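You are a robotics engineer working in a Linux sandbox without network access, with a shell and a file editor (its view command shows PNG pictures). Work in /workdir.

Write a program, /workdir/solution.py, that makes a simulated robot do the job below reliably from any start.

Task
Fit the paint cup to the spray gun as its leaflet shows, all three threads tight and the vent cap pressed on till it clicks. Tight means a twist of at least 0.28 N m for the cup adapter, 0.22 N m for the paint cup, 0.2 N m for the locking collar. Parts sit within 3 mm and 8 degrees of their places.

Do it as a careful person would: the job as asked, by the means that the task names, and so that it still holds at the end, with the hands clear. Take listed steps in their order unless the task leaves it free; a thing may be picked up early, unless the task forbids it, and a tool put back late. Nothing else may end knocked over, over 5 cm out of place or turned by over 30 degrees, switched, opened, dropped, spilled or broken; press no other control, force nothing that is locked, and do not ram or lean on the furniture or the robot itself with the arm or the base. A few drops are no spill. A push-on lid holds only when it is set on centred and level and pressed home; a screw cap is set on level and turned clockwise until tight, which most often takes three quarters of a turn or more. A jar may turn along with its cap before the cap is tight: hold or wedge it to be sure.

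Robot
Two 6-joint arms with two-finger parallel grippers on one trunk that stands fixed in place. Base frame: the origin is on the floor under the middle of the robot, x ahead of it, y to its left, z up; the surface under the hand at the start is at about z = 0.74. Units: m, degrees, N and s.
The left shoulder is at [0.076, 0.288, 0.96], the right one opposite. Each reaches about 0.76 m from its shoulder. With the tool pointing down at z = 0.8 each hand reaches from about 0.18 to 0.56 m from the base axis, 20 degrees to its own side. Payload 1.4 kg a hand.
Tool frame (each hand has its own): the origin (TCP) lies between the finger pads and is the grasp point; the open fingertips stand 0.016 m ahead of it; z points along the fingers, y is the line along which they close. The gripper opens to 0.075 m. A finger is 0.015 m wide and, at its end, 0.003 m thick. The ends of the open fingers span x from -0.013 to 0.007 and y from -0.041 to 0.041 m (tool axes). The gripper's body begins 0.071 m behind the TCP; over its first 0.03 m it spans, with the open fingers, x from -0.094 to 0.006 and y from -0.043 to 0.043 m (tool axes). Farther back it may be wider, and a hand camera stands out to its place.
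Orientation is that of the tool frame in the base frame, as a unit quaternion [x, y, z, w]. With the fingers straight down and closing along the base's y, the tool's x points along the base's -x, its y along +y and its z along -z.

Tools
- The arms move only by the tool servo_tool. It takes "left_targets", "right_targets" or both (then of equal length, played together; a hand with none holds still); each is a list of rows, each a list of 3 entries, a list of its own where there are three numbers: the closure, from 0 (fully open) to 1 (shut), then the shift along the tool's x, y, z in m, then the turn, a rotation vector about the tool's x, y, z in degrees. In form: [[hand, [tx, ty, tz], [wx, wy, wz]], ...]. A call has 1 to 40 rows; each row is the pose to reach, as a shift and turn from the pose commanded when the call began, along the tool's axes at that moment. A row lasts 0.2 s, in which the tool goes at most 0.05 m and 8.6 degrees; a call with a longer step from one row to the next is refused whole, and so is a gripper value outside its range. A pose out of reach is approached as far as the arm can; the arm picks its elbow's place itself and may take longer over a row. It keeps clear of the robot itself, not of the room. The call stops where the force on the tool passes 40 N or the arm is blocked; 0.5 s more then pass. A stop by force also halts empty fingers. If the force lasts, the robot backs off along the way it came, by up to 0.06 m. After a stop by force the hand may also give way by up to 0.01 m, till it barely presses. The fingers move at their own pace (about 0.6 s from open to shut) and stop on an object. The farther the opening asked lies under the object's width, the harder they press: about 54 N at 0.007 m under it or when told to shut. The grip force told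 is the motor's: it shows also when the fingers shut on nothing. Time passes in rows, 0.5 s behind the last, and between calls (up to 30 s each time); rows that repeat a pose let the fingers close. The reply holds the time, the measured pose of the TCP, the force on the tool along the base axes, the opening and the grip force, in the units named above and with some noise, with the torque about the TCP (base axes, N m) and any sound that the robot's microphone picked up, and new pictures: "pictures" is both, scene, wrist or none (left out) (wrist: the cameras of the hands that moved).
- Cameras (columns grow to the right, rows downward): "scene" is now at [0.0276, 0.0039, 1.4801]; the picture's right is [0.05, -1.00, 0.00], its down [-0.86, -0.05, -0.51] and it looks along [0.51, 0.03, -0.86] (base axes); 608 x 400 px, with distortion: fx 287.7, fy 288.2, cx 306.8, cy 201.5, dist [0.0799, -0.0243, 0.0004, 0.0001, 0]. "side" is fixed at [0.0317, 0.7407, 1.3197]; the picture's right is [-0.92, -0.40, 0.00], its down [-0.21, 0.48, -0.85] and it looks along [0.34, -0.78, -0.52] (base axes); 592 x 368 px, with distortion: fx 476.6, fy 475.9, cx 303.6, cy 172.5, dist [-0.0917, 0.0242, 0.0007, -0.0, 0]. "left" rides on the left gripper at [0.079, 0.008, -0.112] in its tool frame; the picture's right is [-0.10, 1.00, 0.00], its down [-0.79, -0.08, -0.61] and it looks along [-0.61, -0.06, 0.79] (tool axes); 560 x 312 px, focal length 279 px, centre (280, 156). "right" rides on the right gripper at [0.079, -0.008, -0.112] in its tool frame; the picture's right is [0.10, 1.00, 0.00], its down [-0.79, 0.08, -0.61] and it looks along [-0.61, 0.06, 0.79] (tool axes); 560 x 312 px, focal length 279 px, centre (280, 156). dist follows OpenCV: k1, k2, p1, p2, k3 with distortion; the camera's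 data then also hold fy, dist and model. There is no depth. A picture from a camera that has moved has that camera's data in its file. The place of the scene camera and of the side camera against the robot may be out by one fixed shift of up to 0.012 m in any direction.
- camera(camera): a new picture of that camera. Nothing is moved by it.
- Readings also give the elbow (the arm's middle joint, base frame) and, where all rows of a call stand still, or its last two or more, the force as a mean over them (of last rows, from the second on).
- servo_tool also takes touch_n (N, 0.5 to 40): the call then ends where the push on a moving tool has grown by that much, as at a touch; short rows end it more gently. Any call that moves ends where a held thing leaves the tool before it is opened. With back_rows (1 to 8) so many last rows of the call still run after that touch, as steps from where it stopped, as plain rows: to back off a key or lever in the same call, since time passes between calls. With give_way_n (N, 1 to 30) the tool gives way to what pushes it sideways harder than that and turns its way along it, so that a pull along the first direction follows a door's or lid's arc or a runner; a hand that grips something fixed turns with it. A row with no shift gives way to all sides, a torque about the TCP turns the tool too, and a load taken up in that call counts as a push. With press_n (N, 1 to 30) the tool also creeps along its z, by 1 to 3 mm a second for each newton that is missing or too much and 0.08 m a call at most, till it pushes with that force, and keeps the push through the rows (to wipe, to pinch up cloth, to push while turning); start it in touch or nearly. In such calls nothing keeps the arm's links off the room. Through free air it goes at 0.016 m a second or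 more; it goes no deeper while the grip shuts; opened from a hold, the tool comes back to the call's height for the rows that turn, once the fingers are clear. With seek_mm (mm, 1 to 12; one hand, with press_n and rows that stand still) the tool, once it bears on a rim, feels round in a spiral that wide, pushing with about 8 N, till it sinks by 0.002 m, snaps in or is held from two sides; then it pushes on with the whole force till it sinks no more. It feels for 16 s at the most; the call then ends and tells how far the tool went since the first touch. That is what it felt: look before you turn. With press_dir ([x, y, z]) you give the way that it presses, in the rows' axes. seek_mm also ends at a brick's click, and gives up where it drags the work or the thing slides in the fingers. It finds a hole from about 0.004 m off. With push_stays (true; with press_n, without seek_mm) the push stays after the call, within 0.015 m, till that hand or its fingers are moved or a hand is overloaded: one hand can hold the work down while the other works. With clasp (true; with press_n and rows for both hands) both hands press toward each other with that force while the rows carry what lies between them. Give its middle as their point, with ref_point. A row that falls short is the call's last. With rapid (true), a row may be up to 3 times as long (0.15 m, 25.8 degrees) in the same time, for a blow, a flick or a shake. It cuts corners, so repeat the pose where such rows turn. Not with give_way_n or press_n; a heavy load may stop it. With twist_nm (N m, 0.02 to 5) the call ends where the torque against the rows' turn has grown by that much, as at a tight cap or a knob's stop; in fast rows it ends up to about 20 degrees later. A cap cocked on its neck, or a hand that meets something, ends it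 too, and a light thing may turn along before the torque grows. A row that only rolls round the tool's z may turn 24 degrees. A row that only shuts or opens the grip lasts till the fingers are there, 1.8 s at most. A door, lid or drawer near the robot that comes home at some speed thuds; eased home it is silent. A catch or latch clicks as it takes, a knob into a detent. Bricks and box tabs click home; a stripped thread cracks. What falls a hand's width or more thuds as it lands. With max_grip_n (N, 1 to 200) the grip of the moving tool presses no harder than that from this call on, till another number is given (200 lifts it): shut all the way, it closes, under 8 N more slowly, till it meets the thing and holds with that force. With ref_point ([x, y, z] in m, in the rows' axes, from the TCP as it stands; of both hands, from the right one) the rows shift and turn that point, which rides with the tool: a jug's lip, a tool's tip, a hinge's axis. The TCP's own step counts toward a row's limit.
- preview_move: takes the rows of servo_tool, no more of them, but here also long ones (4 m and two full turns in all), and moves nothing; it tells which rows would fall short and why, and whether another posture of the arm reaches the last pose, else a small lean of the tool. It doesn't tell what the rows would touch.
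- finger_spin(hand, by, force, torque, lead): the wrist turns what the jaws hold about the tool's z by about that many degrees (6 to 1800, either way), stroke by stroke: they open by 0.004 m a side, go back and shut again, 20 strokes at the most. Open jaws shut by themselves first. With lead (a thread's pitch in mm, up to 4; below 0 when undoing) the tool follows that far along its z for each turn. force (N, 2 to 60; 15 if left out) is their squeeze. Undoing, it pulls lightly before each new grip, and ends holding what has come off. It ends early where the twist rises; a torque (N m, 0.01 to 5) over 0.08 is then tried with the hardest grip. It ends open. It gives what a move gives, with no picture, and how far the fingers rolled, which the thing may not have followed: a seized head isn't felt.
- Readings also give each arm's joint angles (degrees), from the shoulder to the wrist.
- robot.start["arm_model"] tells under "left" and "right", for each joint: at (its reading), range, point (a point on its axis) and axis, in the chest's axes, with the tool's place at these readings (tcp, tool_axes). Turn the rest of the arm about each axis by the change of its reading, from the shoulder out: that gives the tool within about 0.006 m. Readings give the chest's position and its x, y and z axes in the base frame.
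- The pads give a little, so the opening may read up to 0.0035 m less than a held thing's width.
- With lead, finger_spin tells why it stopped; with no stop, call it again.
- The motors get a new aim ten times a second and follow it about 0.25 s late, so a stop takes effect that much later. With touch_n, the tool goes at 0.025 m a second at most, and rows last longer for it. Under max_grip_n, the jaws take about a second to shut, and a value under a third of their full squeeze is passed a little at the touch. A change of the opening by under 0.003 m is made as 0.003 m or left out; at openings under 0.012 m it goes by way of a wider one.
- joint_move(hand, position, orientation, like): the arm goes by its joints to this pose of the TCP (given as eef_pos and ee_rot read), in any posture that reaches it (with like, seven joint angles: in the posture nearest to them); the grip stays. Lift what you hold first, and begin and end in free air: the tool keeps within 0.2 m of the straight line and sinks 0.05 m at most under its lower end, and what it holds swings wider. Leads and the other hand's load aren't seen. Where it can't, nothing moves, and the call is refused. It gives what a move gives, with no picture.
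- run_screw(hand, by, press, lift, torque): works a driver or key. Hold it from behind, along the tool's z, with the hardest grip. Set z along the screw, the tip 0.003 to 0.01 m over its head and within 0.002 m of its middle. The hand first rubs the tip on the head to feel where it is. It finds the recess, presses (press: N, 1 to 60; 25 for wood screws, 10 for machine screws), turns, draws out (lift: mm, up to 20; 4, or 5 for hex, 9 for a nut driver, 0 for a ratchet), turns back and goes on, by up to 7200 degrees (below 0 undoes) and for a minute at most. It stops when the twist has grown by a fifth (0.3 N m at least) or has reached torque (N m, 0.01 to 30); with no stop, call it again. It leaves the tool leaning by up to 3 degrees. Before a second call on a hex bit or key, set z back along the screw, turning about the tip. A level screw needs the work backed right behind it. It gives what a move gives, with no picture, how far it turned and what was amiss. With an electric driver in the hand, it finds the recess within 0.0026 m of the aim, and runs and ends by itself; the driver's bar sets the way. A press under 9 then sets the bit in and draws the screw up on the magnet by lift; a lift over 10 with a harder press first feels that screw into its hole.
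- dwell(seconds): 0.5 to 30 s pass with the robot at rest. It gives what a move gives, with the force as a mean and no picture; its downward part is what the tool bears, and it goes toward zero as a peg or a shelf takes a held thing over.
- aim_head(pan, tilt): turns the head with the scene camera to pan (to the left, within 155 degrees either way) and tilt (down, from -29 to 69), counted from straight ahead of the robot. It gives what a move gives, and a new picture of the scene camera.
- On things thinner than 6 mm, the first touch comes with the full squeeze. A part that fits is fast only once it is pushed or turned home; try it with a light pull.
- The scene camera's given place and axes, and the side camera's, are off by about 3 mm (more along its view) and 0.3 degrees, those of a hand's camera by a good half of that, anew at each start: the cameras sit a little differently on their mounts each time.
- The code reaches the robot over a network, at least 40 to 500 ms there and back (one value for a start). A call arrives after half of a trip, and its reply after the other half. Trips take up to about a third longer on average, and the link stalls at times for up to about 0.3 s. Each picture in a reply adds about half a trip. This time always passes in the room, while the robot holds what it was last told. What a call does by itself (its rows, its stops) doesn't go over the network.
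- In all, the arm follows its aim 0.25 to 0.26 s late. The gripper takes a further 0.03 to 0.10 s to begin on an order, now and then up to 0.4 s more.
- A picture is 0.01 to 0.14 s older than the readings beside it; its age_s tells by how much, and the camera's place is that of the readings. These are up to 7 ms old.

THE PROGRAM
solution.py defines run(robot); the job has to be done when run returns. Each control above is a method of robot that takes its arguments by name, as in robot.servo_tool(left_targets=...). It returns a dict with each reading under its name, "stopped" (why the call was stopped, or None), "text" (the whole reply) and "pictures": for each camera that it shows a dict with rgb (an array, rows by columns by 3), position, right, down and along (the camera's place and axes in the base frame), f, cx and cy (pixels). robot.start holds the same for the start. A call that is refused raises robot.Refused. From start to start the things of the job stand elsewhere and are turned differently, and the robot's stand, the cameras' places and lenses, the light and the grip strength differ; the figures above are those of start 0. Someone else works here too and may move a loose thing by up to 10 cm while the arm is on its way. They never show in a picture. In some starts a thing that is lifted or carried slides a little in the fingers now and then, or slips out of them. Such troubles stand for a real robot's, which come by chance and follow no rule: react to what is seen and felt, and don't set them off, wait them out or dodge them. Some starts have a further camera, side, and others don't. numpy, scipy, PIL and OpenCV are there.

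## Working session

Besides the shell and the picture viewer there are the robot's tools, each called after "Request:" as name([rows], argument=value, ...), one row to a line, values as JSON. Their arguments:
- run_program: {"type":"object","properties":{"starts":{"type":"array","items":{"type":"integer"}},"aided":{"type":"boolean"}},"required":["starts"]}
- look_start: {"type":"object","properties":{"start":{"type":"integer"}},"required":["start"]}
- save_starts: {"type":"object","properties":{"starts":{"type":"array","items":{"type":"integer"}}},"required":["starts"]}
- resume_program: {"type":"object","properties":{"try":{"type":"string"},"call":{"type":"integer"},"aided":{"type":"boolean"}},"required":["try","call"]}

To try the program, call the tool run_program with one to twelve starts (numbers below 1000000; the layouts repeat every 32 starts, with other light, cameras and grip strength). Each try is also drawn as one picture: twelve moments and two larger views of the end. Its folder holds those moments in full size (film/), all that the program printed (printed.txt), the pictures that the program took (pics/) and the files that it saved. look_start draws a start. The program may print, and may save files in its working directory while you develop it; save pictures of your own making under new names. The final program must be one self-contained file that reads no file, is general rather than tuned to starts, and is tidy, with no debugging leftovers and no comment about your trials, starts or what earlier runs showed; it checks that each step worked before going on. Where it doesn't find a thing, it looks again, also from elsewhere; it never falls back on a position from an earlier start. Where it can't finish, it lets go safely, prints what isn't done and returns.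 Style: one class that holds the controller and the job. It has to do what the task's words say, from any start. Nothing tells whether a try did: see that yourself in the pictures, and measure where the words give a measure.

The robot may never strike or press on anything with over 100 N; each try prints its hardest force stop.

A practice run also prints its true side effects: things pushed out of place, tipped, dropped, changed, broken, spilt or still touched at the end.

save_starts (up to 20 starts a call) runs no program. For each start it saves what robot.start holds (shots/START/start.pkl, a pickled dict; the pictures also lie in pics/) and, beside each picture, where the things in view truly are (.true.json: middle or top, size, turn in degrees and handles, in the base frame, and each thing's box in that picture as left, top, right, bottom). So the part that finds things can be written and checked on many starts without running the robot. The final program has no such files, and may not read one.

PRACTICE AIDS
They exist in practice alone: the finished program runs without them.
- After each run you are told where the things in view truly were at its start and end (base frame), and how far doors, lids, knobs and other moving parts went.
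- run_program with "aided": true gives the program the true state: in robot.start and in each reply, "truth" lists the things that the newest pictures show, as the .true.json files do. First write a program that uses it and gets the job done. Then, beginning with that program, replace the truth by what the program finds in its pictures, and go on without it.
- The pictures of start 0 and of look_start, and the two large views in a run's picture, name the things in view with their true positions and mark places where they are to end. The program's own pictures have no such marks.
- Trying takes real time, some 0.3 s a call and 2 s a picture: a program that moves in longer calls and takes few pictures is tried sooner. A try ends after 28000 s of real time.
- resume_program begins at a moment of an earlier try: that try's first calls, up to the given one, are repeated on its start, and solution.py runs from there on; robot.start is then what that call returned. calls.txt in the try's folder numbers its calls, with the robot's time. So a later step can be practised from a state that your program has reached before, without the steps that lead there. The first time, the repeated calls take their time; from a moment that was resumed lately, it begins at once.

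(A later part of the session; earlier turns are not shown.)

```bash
                gone = np.r_[0, np.linalg.norm(np.diff(forward(SIDE[hand], path)[0], axis=0), axis=1).cumsum()]
                needed = np.minimum(ends[0] + 0.15 * gone, ends[1] + 0.15 * (gone[-1] - gone)) - 0.002
                if (self.clearance(hand, path, width) > np.minimum(needed, 0.02)).all():
                    return path
        return None

    def travel(self, hand, place, axes):
        """Go to a pose through free air."""
        width = self.width(hand) if self.held[hand] else OPEN * (1 - self.closure[hand])
        for _ in range(3):
            path = self.route(hand, self.solve(hand, place, axes), width)
            if path is None:
                break
            poses = self.paced(hand, path)
            if "short by" not in self.preview(self.rows(hand, poses[::-1][::len(poses) // 40 + 1][::-1])):
                stopped = self.play(hand, poses)
                if stopped:
                    raise Setback(f"the {hand} arm was stopped on its way: {stopped}")
                return
        raise NoWay(f"the {hand} arm found no clear way")

    def preview(self, rows):
        return self.robot.preview_move(**rows)["text"]

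    def paced(self, hand, path):
        """A joint path as poses a row apart, with a soft start and end."""
        places, frames = forward(SIDE[hand], path)[:2]
        rows = np.maximum(np.linalg.norm(np.diff(places, axis=0), axis=1) / 0.04,
                          np.linalg.norm(log(frames[1:] @ np.swapaxes(frames[:-1], 1, 2)), axis=1) / 0.125)
        done = np.r_[0, rows.cumsum()]
        marks = np.r_[np.linspace(0, max(done[-1] - 0.5, 0), int(done[-1]) + 2)[:-1] + min(0.3, done[-1]),
                      max(done[-1] - 0.3, 0), done[-1]]
        poses = [self.to_read(hand, np.array([np.interp(mark, done, joint) for joint in path.T]))
                 for mark in np.sort(marks)]
        return self.lead_in(hand, poses[0]) + poses

    def lead_in(self, hand, pose):
        """Rows from the present aim toward a pose, where that is more than one row away."""
        place, axes = self.aim[hand]
        shift, turn = pose[0] - place, log(pose[1] @ axes.T)
        count = int(max(np.linalg.norm(shift) / 0.04, np.linalg.norm(turn) / 0.125)) + 1
        return [(place + shift * i / count, rot(turn * i / count) @ axes) for i in range(1, count)]

    def lean_on(self, hand, place, axes, forces, point):
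        """Stay at a true tool pose while pushing with one force after another at a point given in tool axes."""
        q = self.solve(hand, place, axes)
        tcp, _, joints, hinges = forward(SIDE[hand], q)
        levers = np.cross(hinges, tcp + axes @ point - joints)
        poses = [self.to_read(hand, q + levers @ force / STIFFNESS) for force in forces]
        return self.play(hand, self.lead_in(hand, poses[0]) + poses)

    def relax(self, hand):
        """Stop pushing, by aiming at where the tool is."""
        self.play(hand, self.lead_in(hand, self.read_pose(hand)) + [self.read_pose(hand)])

    def set_opening(self, hand, width, force=None):
        self.closure[hand] = float(np.clip(1 - width / OPEN, 0, 1))
        self.play(hand, [self.aim[hand]], **({"max_grip_n": force} if force else {}))

    def let_go(self, hand, radius):
        """Open the fingers just clear of a part, which then counts as loose where it is."""
        self.relax(hand)
        if self.held[hand]:
            self.loose[self.held[hand].name], self.held[hand] = self.in_hand(hand), None
        self.set_opening(hand, 2 * radius + RELEASE_PLAY)

    def way_out(self, hand, place, axes, width, gap=0.035):
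        """The shift, up or back along the fingers, that takes a hand most clearly away from a pose."""
        shifts = gap * unit(np.array([UP, UP - axes[:, 2], -axes[:, 2]]))
        places = place + np.linspace(0.2, 1, 5)[:, None, None] * shifts
        q = self.solve(hand, places, np.broadcast_to(axes, (5, 3, 3, 3)))
        room = self.clearance(hand, q, width)
        merit = np.minimum(room.min(0), 0.004) + 0.1 * np.minimum(room[-1], 0.02) - (self.slack(hand, q).min(0) < 1)
        return shifts[np.argmax(merit - [0, 1e-5, 2e-5])]

    def withdraw(self, hand):
        return self.slide(hand, self.way_out(hand, *self.pose(hand), self.width(hand), 0.04), step=0.012)

    def park(self, hand):
        place = np.array([0.29, 0.33 * SIDE[hand], 0.98])
        if np.linalg.norm(self.pose(hand)[0] - place) > 0.025:
            self.closure[hand] = self.closure[hand] if self.held[hand] else SLIM
            self.travel(hand, place, pointing(0, 10))

    # ------------------------------------------------------------ looking

    def face(self, hand, target, span, elevation, avoid=()):
        """Turn a camera on a point from about this far and this high (degrees), across other bearings."""
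        yaw, tilt, away, sideways, ahead = combinations(np.arange(-120, 121, 12), np.arange(0, 81, 10),
                                                        span * np.array([1, 1.25, 1.6]), [-0.4, 0, 0.4], [0.35, 0.5])
        axes = pointing(yaw, tilt)
        rays = np.einsum("nij,nj->ni", axes, unit(np.c_[-ahead, sideways, np.ones(len(yaw))]))
        places = target - away[:, None] * rays - axes @ CAMERA_PLACE
        q = self.solve(hand, places, axes)
        cost = (np.abs(np.degrees(np.arcsin(-rays[:, 2])) - elevation) / 20 + 2 * away / span + np.abs(sideways)
                + 0.25 * np.linalg.norm(q - self.joints(hand), axis=1) - ahead)
        for bearing in avoid:
            cost += 3 * (unit(rays * [1, 1, 0]) @ bearing) ** 2
        order = np.argsort(cost)
        order = order[((self.slack(hand, q) > 4) & (places[:, 2] > self.table + 0.09))[order]]
        far = self.balls(OTHER[hand], self.joints(OTHER[hand]), self.width(OTHER[hand]))
        between = [thing for thing in self.obstacles() if np.linalg.norm((middle(thing) - target)[:2]) > 0.02]
        self.closure[hand] = 0.0
        for start in range(0, len(order), 40):
            batch = order[start:start + 40]
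            sight = target - np.linspace(0.04, away[batch], 16, axis=1)[..., None] * rays[batch, None]
            behind = np.linalg.norm(sight[:, 1:, None] - far, axis=-1) - BALL_RADII
            good = ((self.clearance(hand, q[batch], OPEN) > 0.02) & (behind.min((1, 2)) > 0.012)
                    & (self.room_distance(sight, between).min(1) > 0.008))
            for i in batch[good][:3]:
                with suppress(NoWay):
                    return self.travel(hand, places[i], axes[i])
        raise NoWay(f"the {hand} hand found nowhere to look from")

    def look_round(self, hand, target, span, elevation, count=2):
        """Views of a point from different sides."""
        views, bearings = [], []
        for _ in range(count):
            self.face(hand, target, span, elevation, bearings)
            views.append(self.look(hand))
            bearings.append(unit((target - views[-1].eye) * [1, 1, 0]))
        return views

    def look_down_on(self, target, span, count=2):
        """Views of a place on the table with the nearer hand, or else the other one; none if neither can."""
        for hand in sorted(SIDE, key=lambda hand: -SIDE[hand] * target[1]):
            with suppress(NoWay):
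                self.park(OTHER[hand])
                return self.look_round(hand, target, span, 48, count)
        return []

    def survey(self):
        """Look at the table from all round, work out what the readings are out by, and find the gun."""
        shots = []
        for hand in SIDE:
            self.park(hand)
        for shift in ((0, 0, 0), (0.03, -0.02, 0.04), (-0.03, 0.02, 0.07)):
            for hand, side in SIDE.items():
                for x, y, z, yaw, tilt, roll in SURVEY:
                    with suppress(NoWay):
                        self.travel(hand, np.add([x, y * side, z], shift), pointing(yaw * side, tilt, roll * side))
                        shots.append((self.look(hand), self.reply))
                self.park(hand)
            self.errors, points = calibrate([view for view, _ in shots])
            views = [self.view(view.camera, reply) for view, reply in shots]
            inlet, support = find_inlet(views)
            self.note("inlet", inlet, support, len(points))
            if len(points) > 150 and support > 0.25:
                self.map_room(inlet, find_heading(views, inlet), points)
                return views
        raise Setback("the spray gun was not found")

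    def map_room(self, inlet, heading, points):
        """Put in the board, the gun in its stand, the leaflet, and a fence past each end of the board."""
        axes, foot = about(2, heading), inlet.origin - INLET_OVER_BOARD * UP
        self.stack, self.table = [inlet, body(SPIGOT, inlet.origin, inlet.axis)], foot[2] - BOARD_THICKNESS
        self.board = box((*BOARD_LOW, -0.05), (*BOARD_HIGH, 0), foot, axes)
        self.blocks += [self.board, box((-0.019, -0.083, 0), (0.019, 0.051, 0.106), foot, axes),
                        box((-0.042, -0.095, 0), (0.042, 0.06, 0.008), foot, axes), find_leaflet(points, foot),
                        box((-1, 0.55, -1), (1, 1, 1), foot, axes), box((-1, -1, -1), (1, -0.55, 1), foot, axes)]

    # ------------------------------------------------------------ finding the parts

    def spot(self, name, views, near=None):
        """Note a part's best pose in these views, anywhere or near a place; returns how sure that is."""
        shape, others = PARTS[name].shape, self.obstacles(but=name)
        spots = likely_spots(shape, views, self.blocks, others) if near is None else [near]
        thing, before = find_part(shape, spots, views, self.board, others), self.loose.pop(name, None)
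        self.note("spot", name, thing, views, near is not None)
        if thing is None or thing.score < POSSIBLE:
            return 0.0
        head = before.axis if before else unit(thing.origin - self.board.centre)
        if shape.two_way and thing.axis @ (UP + 0.5 * head) < 0:
            thing.origin, thing.axis = thing.origin + shape.high * thing.axis, -thing.axis
        self.loose[name] = thing
        return thing.score

    def locate(self, name):
        """Measure a loose part from close by, and return the views; where it isn't found, search ever wider."""
        inlet, wide = self.stack[0].origin, []
        last = [middle(self.loose[name])] if name in self.loose else []
        sweep = [inlet + (x, y, -0.09) for y in (0.3, 0.1, -0.1, -0.3) for x in (-0.1, 0.1)]
        for targets, span, count in ((last, 0.28, 3), (sweep, 0.3, 1), (sweep, 0.22, 2), ([], 0, 0)):
            if name in self.loose:
                place = middle(self.loose[name])
                close = self.look_down_on(place, 0.19)
                if self.spot(name, close, place) > LIKELY:
                    return close
                wide += close
            for target in targets:
                wide += self.look_down_on(target, span, count)
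            if targets:
                self.spot(name, wide)
        raise Setback(f"the {name} was not found")

    def gone(self, views):
        """The loose parts that these views should show, and don't."""
        names = []
        for name, thing in self.loose.items():
            near, copy = best_views(thing, views, 2), body(thing.shape, thing.origin, thing.axis)
            edges = [seen_outline(thing, view, self.obstacles(but=name)) for view in near]
            near = [view for view, edge in zip(near, edges) if len(edge.points) > max(30, 0.7 * edge.whole)]
            if near and (score := search([copy], near, 0.008, self.obstacles(but=name))) < POSSIBLE:
                names.append(name)
            if near: self.note("gone", name, score)
        return names

    def take_stock(self, views):
        unsure = [name for name in PLAINEST_FIRST if self.spot(name, views) < SURE]
        for name in unsure:
            with suppress(Setback):
                self.locate(name)

    # ------------------------------------------------------------ planning grips

    def seat(self, name, rise=0.0):
        """Where a part belongs on the gun, or so far over that."""
        inlet = self.stack[0]
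        return body(PARTS[name].shape, inlet.origin + (PARTS[name].seat + rise) * inlet.axis, inlet.axis)

    def obstacles_at(self, name):
        """What will stand on the gun and on the table when it is a part's turn."""
        names, turn = list(PARTS), list(PARTS).index(name)
        return [*self.stack[:2], *map(self.seat, names[:turn]),
                *(self.loose[later] for later in names[turn + 1:] if later in self.loose)]

    def grounded(self, thing):
        """A body, let down or raised onto the ground where it seems to be nearly on that."""
        gap = height_over_ground(thing, self.board)
        return body(thing.shape, thing.origin - gap * (abs(gap) < 0.005) * UP, thing.axis)

    def grip_costs(self, grips, thing, play, things, bearings=BEARINGS):
        """How awkward it is to hold a body, by hand, grip and bearing; infinite where the arm cannot."""
        row, bearing = combinations(np.arange(len(grips)), bearings)
        places, axes = poses_round(thing, bearing, grips.pitch[row], grips.level[row])
        lean, costs = np.degrees(np.arcsin(np.abs(axes[:, 2, 1]))), np.full((2, len(row)), np.inf)
        for cost, hand in zip(costs, SIDE):
            index = np.flatnonzero((axes[:, 2, 2] < 0.1) & (lean < 45))
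            q = self.solve(hand, places[index], axes[index])
            slack = np.minimum(self.slack(hand, q), self.slack(hand, self.solve(hand, places[index] + 0.03 * UP, axes[index])))
            index, q, slack = index[slack > 3], q[slack > 3], slack[slack > 3]
            widths = np.minimum(2 * grips.radius[row[index]] + play, OPEN)
            balls = self.balls(hand, q, widths)
            clear = ((balls[..., 2] - BALL_RADII).min(1) > self.table) & (self.body_clearance(hand, q, widths, False) > 0.003)
            gaps = self.room_distance(balls[clear], things) - BALL_RADII
            tips, rest, index = gaps[:, FINGERTIPS].min(1), gaps[:, ~FINGERTIPS].min(1), index[clear]
            cost[index] = np.where((tips > 0.0005) & (rest > 0.004), 2 * shortfall(rest, 0.015) + shortfall(tips, 0.002)
                                   + shortfall(slack[clear], 15) + lean[index] / 30, np.inf)
        return costs.reshape(2, len(grips), len(bearings))

    def seating_costs(self, name, grips):
        """How awkward it is to hold a part on and over its seat, by hand, grip and bearing."""
        kit, costs = PARTS[name], np.full((2, len(grips), len(BEARINGS)), np.inf)
        costs[:, grips.seats] = np.maximum(*(self.grip_costs(grips[grips.seats], self.seat(name, rise), RELEASE_PLAY,
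                                                             self.obstacles_at(name)) for rise in (0, kit.entry)))
        return costs

    def resting_places(self, name):
        """Poses in which a part could be set down, standing or lying, on roomy spots of the board in easy reach."""
        shape, points, spots = PARTS[name].shape, table_grid(self.table + BOARD_THICKNESS + 0.005), []
        room = (self.board.half - np.abs((points - self.board.centre) @ self.board.axes))[:, :2].min(1) + 0.015
        for block in self.blocks[1:]:
            room = np.minimum(room, box_distance(block, points))
        for thing in self.obstacles(but=name):
            room = np.minimum(room, np.linalg.norm((points - middle(thing))[:, :2], axis=1) - thing.shape.reach)
        for side in (1, -1, 1, -1):
            reach = np.linalg.norm((points - arm_base(side))[:, :2], axis=1)
            best = np.argmax(np.minimum(room, shape.reach + 0.05) - 0.15 * np.abs(reach - 0.33))
            if room[best] > shape.reach + 0.012:
                spots.append(points[best])
            room[np.linalg.norm(points - points[best], axis=1) < 0.07] = 0
        return [posed(shape, spot, axis, self.board) for spot in spots for axis in (UP, *cone(UP, 90, 8))]

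    def plan_grip(self, name, onto_gun):
        """How to pick a part up: to fit it if that can be done at once, else as the first of a few moves
        that leave it where and how it can be fitted from."""
        grips, thing = PARTS[name].grips, self.grounded(self.loose[name])
        picking = self.grip_costs(grips, thing, PICK_PLAY, self.obstacles(but=name))
        firmness, seating = 3 * shortfall(grips.contact, 0.014), self.seating_costs(name, grips)
        fitting = seating.min(2) + shortfall(np.isfinite(seating).sum(2), 10) + np.abs(grips.pitch) / 60
        total, goal = picking.min(2) + firmness + fitting, None
        if not (onto_gun and np.isfinite(total).any()):
            places = self.resting_places(name)
            if not places:
                raise NoWay(f"there is no room to set the {name} down")
            handling = np.array([self.grip_costs(grips, place, PICK_PLAY, self.obstacles_at(name)).min(2)
                                 for place in places])
            leaving = handling + np.array([4 if place.axis[2] > 0.5 else 7 for place in places])[:, None, None]
            onward = fitting
            for _ in range(3):
                through = leaving + (handling + firmness + onward).min((1, 2))[:, None, None]
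                onward = np.minimum(fitting, through.min(0))
            total = picking.min(2) + firmness + through.min(0)
            goal = places[through.reshape(len(places), -1)[:, total.argmin()].argmin()]
        if not np.isfinite(total).any():
            raise NoWay(f"neither hand can get at the {name}")
        arm, row = np.unravel_index(total.argmin(), total.shape)
        axes = poses_round(thing, BEARINGS[picking[arm, row].argmin()], grips.pitch[row], grips.level[row])[1]
        self.note("plan", name, list(SIDE)[arm], grips[row], total.min(), axes, goal)
        return Record(name=name, hand=list(SIDE)[arm], way=grips[row:row + 1], radius=grips.radius[row], axes=axes,
                      goal=goal)

    def plan_turning(self, name):
        """The grip that turns a part on the gun best, with its first bearing and how far it can go clockwise."""
        grips, bearings = PARTS[name].grips, np.arange(0, 360, 5.0)
        grips = grips[grips.seats & (grips.pitch >= 0) & (grips.pitch <= 70)]
        free = np.isfinite(self.grip_costs(grips, self.seat(name), RELEASE_PLAY, self.obstacles_at(name), bearings))
        arcs = 5.0 * np.cumprod([np.roll(free, steps, axis=2) for steps in range(41)], axis=0)[1:].sum(0)
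        merit = 2 * np.log(arcs + 1e-3) - (grips.pitch / 20 + 2 * shortfall(grips.contact, 0.016) - grips.level)[:, None]
        arm, row, first = np.unravel_index(merit.argmax(), merit.shape)
        if arcs[arm, row, first] < 20:
            raise NoWay(f"neither hand can turn the {name}")
        return Record(name=name, hand=list(SIDE)[arm], pitch=grips.pitch[row], level=grips.level[row],
                      radius=grips.radius[row], first=bearings[first], arc=arcs[arm, row, first])

    # ------------------------------------------------------------ picking up and setting down

    def sight(self, hand, things, others, views, lean):
        """Place bodies anew in a hand's own picture; earlier views help to tell how far away they are."""
        own = self.look(hand)
        score = search(things, [own], 0.006, others)
        for view in views:
            view.slack = 0.002
        own.slack, seen = 0.0002, group(things, 0.003, lean)
        fit([seen], [own, *views], (4, 3, 2, 2, 1.5), others)
        self.note("sight", score, seen, [own, *views])
        return score > POSSIBLE

    def grasp(self, grip, views):
        """Pinch a loose part."""
        hand, thing, way = grip.hand, self.loose[grip.name], grip.way[0]
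        opening = min(OPEN, 2 * grip.radius + PICK_PLAY)
        place = self.grounded(thing).origin + way.level * thing.axis - grip.axes @ PINCH
        self.park(OTHER[hand])
        self.closure[hand] = 1 - opening / OPEN
        self.travel(hand, place + self.way_out(hand, place, grip.axes, opening, 0.03), grip.axes)
        planned = thing.axis
        if not self.sight(hand, [thing], self.obstacles(but=grip.name), views, 2):
            raise Setback(f"the {grip.name} is no longer where it was")
        axes = rot(swing(planned, thing.axis)) @ grip.axes
        self.approach(hand, thing.origin + way.level * thing.axis - axes @ PINCH, axes)
        self.set_opening(hand, 0, CARRY_GRIP)
        self.show(hand, "shut")
        if abs(self.width(hand) - 2 * grip.radius + 0.001) > 0.004:
            self.set_opening(hand, opening)
            raise Setback(f"the fingers missed the {grip.name}")
        grip.thing = in_tool(self.loose.pop(grip.name), *self.pose(hand))
        grip.thing.origin[1], grip.thing.axis = 0, unit(grip.thing.axis * [1, 0, 1])
        self.held[hand] = grip

    def check_grip(self, hand):
        """Measure in a hand's own picture whether what it holds has slid or turned; returns that view."""
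        own, (place, axes), tried = self.look(hand), self.pose(hand), []
        for degrees in (0, -8, 8, -16, 16, -24, 24):
            thing = self.in_hand(hand)
            displace([thing], 0, rot(np.radians(degrees) * axes[:, 1]), place + axes @ PINCH)
            tried.append((search([thing], [own], 0.008, self.obstacles()) - 0.003 * abs(degrees), thing))
        self.note("grip", hand, tried)
        self.held[hand].thing = in_tool(max(tried, key=lambda one: one[0])[1], place, axes)
        return own

    def carry(self, hand, goal, costs):
        """Bring the held part to a pose, with the hand at the cheapest bearing that it can get to."""
        thing, way = self.held[hand].thing, self.held[hand].way[0]
        for i in np.argsort(costs)[:min(6, np.isfinite(costs).sum())]:
            axes = poses_round(goal, BEARINGS[i], way.pitch, way.level)[1]
            axes = rot(swing(axes @ thing.axis, goal.axis)) @ axes
            place = goal.origin - axes @ thing.origin
            if self.slack(hand, self.solve(hand, place, axes)) > 1:
                with suppress(NoWay):
                    return self.travel(hand, place, axes)
        raise NoWay(f"the {self.held[hand].name} cannot be carried there")

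    def lower(self, hand, down, height, centre=None):
        """Lower the held part from about this height until it stops following, on a line through a centre."""
        beyond = 0.0
        for _ in range(24):
            before, drop = self.in_hand(hand).origin, float(np.clip(height / 2, 0.003, 0.01))
            aside = np.zeros(3) if centre is None else centre - before - ((centre - before) @ down) * down
            self.slide(hand, drop * down + 0.6 * aside * (np.linalg.norm(aside) > 0.0005), step=0.002)
            sunk = (self.in_hand(hand).origin - before) @ down
            height, beyond = height - sunk, max(0.0, beyond + drop - sunk)
            self.show(hand, f"sink {beyond * 1000:.1f}")
            if beyond > 0.009 or (beyond > 0.004 and self.reply[hand + "_ft_force"] @ down < -3):
                break

    def set_down(self, hand):
        """Set the held part on the board: where that was planned, or else wherever it is easiest."""
        grip, arm = self.held[hand], list(SIDE).index(hand)
        options = [(self.grip_costs(grip.way, goal, PICK_PLAY, self.obstacles())[arm, 0], goal)
                   for goal in ([grip.goal] if grip.goal else self.resting_places(grip.name))]
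        grip.goal = None
        self.park(OTHER[hand])
        for costs, goal in sorted(options, key=lambda one: one[0].min() - 3 * one[1].axis[2]):
            with suppress(NoWay):
                self.carry(hand, body(goal.shape, goal.origin + 0.025 * UP, goal.axis), costs)
                break
        else:
            raise NoWay(f"the {grip.name} cannot be set down")
        own = self.check_grip(hand)
        thing = self.in_hand(hand)
        fit([group([thing], 0.001, 5)], [own], (3, 2, 2, 1.5))
        grip.thing = in_tool(thing, *self.pose(hand))
        self.slide(hand, goal.origin + 0.015 * UP - thing.origin, swing(thing.axis, goal.axis), thing.origin, 0.005)
        self.lower(hand, -UP, 0.012)
        self.let_go(hand, grip.radius)
        self.withdraw(hand)

    def fetch(self, name, onto_gun=True):
        """Find a part and lift it, moving and regripping it first where the hand could not fit it as it lies."""
        for _ in range(5):
            views = self.locate(name)
            for other in set(self.gone(views)) - {name}:
                with suppress(Setback):
                    self.locate(other)
            grip = self.plan_grip(name, onto_gun)
            self.grasp(grip, views)
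            self.slide(grip.hand, 0.006 * UP, step=0.003)
            self.withdraw(grip.hand)
            if grip.goal is None:
                return grip.hand
            self.set_down(grip.hand)
            if not onto_gun:
                return None
        raise Setback(f"the {name} could not be gripped the right way up")

    def clear_the_way(self):
        """Move now the parts that would be out of reach once the cup stands on the gun."""
        for name, kit in PARTS.items():
            if name in self.loose and kit.seat > 0.03:
                costs = self.grip_costs(kit.grips, self.grounded(self.loose[name]), PICK_PLAY, self.obstacles_at(name))
                self.note("later", name, costs.min(), np.isfinite(costs).sum())
                if np.isfinite(costs).sum() < 10:
                    try:
                        self.fetch(name, onto_gun=False)
                    except Setback as setback:
                        self.recover(setback)

    # ------------------------------------------------------------ setting a part on the gun

    def offset(self, name, thing):
        """Where a body's foot is from a part's seat: sideways, and how high; and by how many degrees it leans."""
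        seat = self.seat(name)
        off = thing.origin - seat.origin
        return off - (off @ seat.axis) * seat.axis, off @ seat.axis, degrees_between(thing.axis, seat.axis)

    def headroom(self, name):
        """The height over its seat at which a part clears everything on the gun."""
        inlet = self.stack[0]
        return max((top.origin - inlet.origin) @ inlet.axis + top.shape.high for top in self.stack) - PARTS[name].seat

    def bring(self, name, hand):
        """Carry the held part to just over the gun, with the hand on its own side."""
        way = self.held[hand].way
        hinges = poses_round(self.seat(name), BEARINGS, way.pitch[0], way.level[0])[1][:, :, 1]
        costs = self.seating_costs(name, way)[list(SIDE).index(hand), 0] - hinges @ pointing(-45 * SIDE[hand], 0)[:, 1]
        self.carry(hand, self.seat(name, self.headroom(name) + 0.014), costs)

    def watch(self, name, hand):
        """Measure the held part against the gun: in its own hand's camera, and from two sides in the other's."""
        watching = self.look_round(OTHER[hand], self.in_hand(hand).origin, 0.19, 12)
        own, thing = self.check_grip(hand), self.in_hand(hand)
        groups = line_up(thing, self.stack, own, watching, 0.009)
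        self.held[hand].thing = in_tool(thing, *self.pose(hand))
        self.note("line", name, groups, [own, *watching], hand)
        return self.offset(name, thing)

    def steer(self, name, hand, rise):
        """Move the held part, upright, to a height over its seat."""
        thing, goal = self.in_hand(hand), self.seat(name, rise)
        turn, shift = swing(thing.axis, goal.axis), goal.origin - thing.origin
        self.slide(hand, shift, turn * (np.linalg.norm(turn) > 0.008), thing.origin, max(0.001, np.linalg.norm(shift) / 6))
        return self.offset(name, self.in_hand(hand))

    def enter(self, name, hand):
        """Dab the held part on its mate, lifting and aiming anew each time, until it slips in."""
        entry, up = PARTS[name].entry, self.stack[0].axis
        for rise in (0.005, 0.002, 0.002):
            side, height, _ = self.steer(name, hand, entry + rise)
            self.show(hand, "  hover")
            if np.linalg.norm(side) < 0.0006 and height < entry + 0.0035:
                break
        self.slide(hand, -(height - entry + 0.005) * up - 0.5 * side, step=0.001)
        for dab in range(10):
            side, height, _ = self.offset(name, self.in_hand(hand))
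            if height > entry - 0.002 and (self.read_pose(hand)[0] - self.aim[hand][0]) @ up < 0.003:
                self.slide(hand, -0.003 * up, step=0.001)
                side, height, _ = self.offset(name, self.in_hand(hand))
            self.show(hand, f"dab {dab}")
            if height < entry - 0.002:
                return True
            place, axes = self.aim[hand]
            rises = (0.005, 0.009, 0.009, 0.006, 0.004, 0.002, 0.001, 0.0) if dab < 9 else (0.005, 0.01)
            self.play(hand, [(place - 0.5 * side + rise * up, axes) for rise in rises])
        return False

    def set_on(self, name, hand):
        """Line the held part up with its mate, let it slip in as far as it goes, and let go."""
        kit, lowered = PARTS[name], 0
        for _ in range(12):
            side, height, lean = self.watch(name, hand)
            inside = height < kit.entry - 0.0015 and np.linalg.norm(side) < 0.003
            if inside and (height < kit.proud + 0.002 or lowered > 1):
                self.let_go(hand, self.held[hand].radius)
                return self.withdraw(hand)
            if inside:
                self.steer(name, hand, height)
            elif np.linalg.norm(side) > 0.004 or lean > 6:
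                self.slide(hand, max(0.0, self.headroom(name) + 0.008 - height) * UP, step=0.005)
                self.steer(name, hand, self.headroom(name) + 0.008)
                continue
            elif not self.enter(name, hand):
                continue
            self.lower(hand, -self.stack[0].axis, self.offset(name, self.in_hand(hand))[1], self.stack[0].origin)
            self.relax(hand)
            lowered += 1
        raise Setback(f"the {name} does not slip onto its mate")

    def inspect(self, name, hand):
        """Measure how a part sits on the gun, and return the views; none if it is not there."""
        kit, under = PARTS[name], self.seat(name, PARTS[name].proud)
        self.park(OTHER[hand])
        views = self.look_round(hand, under.origin + 0.7 * kit.shape.high * UP, 0.19, 20)
        search(self.stack, views, 0.008, [under])
        tried = [self.seat(name, rise) for rise in np.arange(0, self.headroom(name) + 0.004, 0.004)]
        thing = max(tried, key=lambda thing: search([thing], views, 0.003, self.stack))
        groups = [group(self.stack, 0.002, 0.7), group([thing], 0.002, 4)]
        groups[0].first_axis = UP
        fit(groups, views, (3, 2, 2, 1.5, 1.5))
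        score = rating(thing, views, self.stack)
        self.note("inspect", name, groups, views, score)
        if score < LIKELY:
            return []
        self.loose[name] = thing
        return views

    # ------------------------------------------------------------ screwing and pressing

    def twist(self, hand, count=1):
        """The torque about the gun's axis with which the gripped part resists a clockwise turn."""
        inlet, torques = self.stack[0], []
        for reading in range(count):
            if reading:
                self.call("dwell", seconds=0.5)
            lever = self.pose(hand)[0] - inlet.origin
            torques.append((self.reply[hand + "_torque"] + np.cross(lever, self.reply[hand + "_ft_force"])) @ inlet.axis)
        return np.mean(torques)

    def swivel(self, hand, degrees, **options):
        """Turn a hand about the gun's axis, anticlockwise."""
        inlet = self.stack[0]
        return self.slide(hand, np.zeros(3), np.radians(degrees) * inlet.axis, inlet.origin, **options)

    def room_to_turn(self, plan):
        (u, v), hinge = across(self.stack[0].axis), self.pose(plan.hand)[1][:, 1]
        return (np.degrees(np.arctan2(-hinge @ u, hinge @ v)) - plan.first + plan.arc + 60) % 360 - 60

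    def draw_near(self, name, hand, pose_at, views):
        """Come up to a part on the gun, checking where it is from close by; `pose_at` gives the tool's pose for it."""
        self.park(OTHER[hand])
        place, axes = pose_at()
        self.travel(hand, place + self.way_out(hand, place, axes, OPEN * (1 - self.closure[hand])), axes)
        if not self.sight(hand, [*self.stack, self.loose[name]], [], views, 0.3):
            raise Setback("the gun is no longer where it was")
        self.approach(hand, *pose_at())

    def take_hold(self, plan, force, rise):
        """Turn the open hand back to its first bearing and grip the part there."""
        self.swivel(plan.hand, plan.arc - self.room_to_turn(plan))
        self.settle(plan.hand, *poses_round(self.seat(plan.name, rise), plan.first, plan.pitch, plan.level), 0.0015)
        self.set_opening(plan.hand, 0, force)
        if abs(self.width(plan.hand) - 2 * plan.radius + 0.001) > 0.004:
            self.let_go(plan.hand, plan.radius)
            raise Setback(f"the {plan.name} is not where it should be on the gun")

    def screw(self, plan, rise, views):
        """Run a part down its thread with a light grip, then tighten it in small steps with a firm one."""
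        kit, hand, turned, idle = PARTS[plan.name], plan.hand, 0.0, []
        self.note("turning", plan)
        self.closure[hand] = 1 - min(1, (2 * plan.radius + RELEASE_PLAY) / OPEN)
        self.draw_near(plan.name, hand, lambda: poses_round(self.seat(plan.name, rise), plan.first - plan.arc / 2,
                                                            plan.pitch, plan.level), views)
        while turned < 360 * (kit.turns + 1.5):
            self.take_hold(plan, SPIN_GRIP, max(0.0, rise - kit.proud * turned / (360 * kit.turns)))
            self.slide(hand, -0.003 * self.stack[0].axis)
            snug = False
            while not snug and (room := self.room_to_turn(plan)) > 10:
                stopped = self.swivel(hand, -room, twist_nm=0.1)
                turned += room - self.room_to_turn(plan)
                self.show(hand, f"turn {turned:.0f} tw {self.twist(hand):.2f}")
                if not stopped:
                    idle.append(self.twist(hand))
                    break
                self.swivel(hand, -4)
                snug = self.twist(hand, 2) > np.median(idle or [0.05]) + 0.07
                self.show(hand, f"  snug {snug} tw {self.twist(hand):.2f}")
            self.let_go(hand, plan.radius)
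            if snug and self.tighten(plan, kit.twist + np.clip(np.median(idle or [0.05]), 0.03, 0.12) + 0.08):
                return self.withdraw(hand)
        raise Setback(f"the {plan.name} turns without getting tight")

    def tighten(self, plan, wanted):
        hand, twist = plan.hand, 0.0
        self.take_hold(plan, FULL_GRIP if plan.radius < 0.02 else FIRM_GRIP, 0.0)
        while twist < wanted and self.room_to_turn(plan) > max(3, plan.arc - 70):
            self.swivel(hand, -float(np.clip((wanted - twist) / 0.06, 1.5, 4)))
            twist = self.twist(hand)
            if twist > wanted - 0.05:
                twist = self.twist(hand, 4)
            self.show(hand, f"tight {plan.arc - self.room_to_turn(plan):.1f} tw {twist:.2f}")
        self.let_go(hand, plan.radius)
        return twist >= wanted

    def press_home(self, name, hand, views):
        """Push a part down with the shut fingertips, harder and harder until it clicks."""
        def top():
            return self.seat(name, PARTS[name].shape.high).origin

        rise = self.offset(name, self.loose[name])[1]
        frames = pointing(*combinations(np.arange(-100, 101, 10), np.arange(10, 70, 2.5)))
        q = self.solve(hand, top() + 0.02 * UP - frames @ PUSHING_TIP, frames)
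        cost = -frames[:, 2, 2] ** 2 + 0.1 * shortfall(self.slack(hand, q), 15)
        axes = frames[np.argmin(cost + 9 * ((self.slack(hand, q) < 6) | (self.clearance(hand, q, 0) < 0.005)))]
        self.closure[hand] = 1.0
        self.draw_near(name, hand, lambda: (top() + (rise + 0.002) * UP - axes @ PUSHING_TIP, axes), views)
        place = top() - axes @ PUSHING_TIP
        for force in range(3, 37, 3):
            stopped = self.lean_on(hand, place, axes, np.outer([force - 2, force - 1, force, force], -UP), PUSHING_TIP)
            self.show(hand, f"press {force} {(self.pose(hand)[0] + self.pose(hand)[1] @ PUSHING_TIP - top()) * 1000}")
            if self.clicked or stopped:
                break
        if not stopped:
            self.lean_on(hand, place, axes, np.outer(np.arange(force, -1, -3), -UP), PUSHING_TIP)
        self.slide(hand, 0.03 * UP, step=0.008)

    # ------------------------------------------------------------ the steps

    def recover(self, setback):
        """After a setback, leave both hands empty and in free air."""
        print(f"Setback: {setback}.")
        self.note("SETBACK", setback)
        for hand in SIDE:
            with suppress(Setback):
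                if self.held[hand]:
                    self.unload(hand)
                if self.clearance(hand, self.joints(hand), self.width(hand)) < 0.012:
                    self.withdraw(hand)

    def unload(self, hand):
        """Let go of a part on the gun if it is in its mate, and otherwise set it down on the board."""
        grip = self.held[hand]
        side, height, _ = self.offset(grip.name, self.in_hand(hand))
        if np.linalg.norm(side) < 0.004 and height < PARTS[grip.name].entry - 0.0015:
            return self.let_go(hand, grip.radius)
        if np.linalg.norm(side) < 0.05:
            self.slide(hand, max(0.0, self.headroom(grip.name) + 0.015 - height) * UP, step=0.005)
        self.set_down(hand)

    def fit_part(self, name):
        """Take a part from wherever it is to its seat, and make it fast there."""
        kit, plan = PARTS[name], self.plan_turning(name)
        begun, fast, self.clicked = False, not (kit.twist or kit.clicks), False
        for _ in range(12):
            try:
                for hand in SIDE:
                    if self.held[hand]:
                        self.unload(hand)
                views = self.inspect(name, plan.hand) if begun else []
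                if not views:
                    hand, begun = self.fetch(name), True
                    self.bring(name, hand)
                    self.set_on(name, hand)
                    continue
                side, rise, lean = self.offset(name, self.loose[name])
                fast |= kit.clicks and self.clicked
                if rise > kit.proud + 0.002 or np.linalg.norm(side) > 0.003 or lean > 6:
                    grip = self.plan_grip(name, onto_gun=True)
                    self.grasp(grip, views)
                    self.set_on(name, grip.hand)
                elif fast and rise < 0.002:
                    del self.loose[name]
                    return self.stack.append(self.seat(name))
                elif kit.twist:
                    self.screw(plan, max(rise, 0.0), views)
                    fast = True
                else:
                    self.press_home(name, plan.hand, views)
            except Setback as setback:
                self.recover(setback)
        raise Setback(f"the {name} could not be fitted")

    def run(self):
        to_do = list(PARTS)
        try:
            self.take_stock(self.survey())
            self.clear_the_way()
            while to_do:
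                self.fit_part(to_do[0])
                print(f"The {to_do.pop(0)} is fitted.")
                self.checkpoint()
        except (Setback, self.robot.Refused) as setback:
            self.recover(setback)
            print(f"Not done: {', '.join(to_do)}.")
        for hand in SIDE:
            with suppress(Setback):
                self.park(hand)
E
python3 -m py_compile job.py && echo ok
```

```text
ok
```

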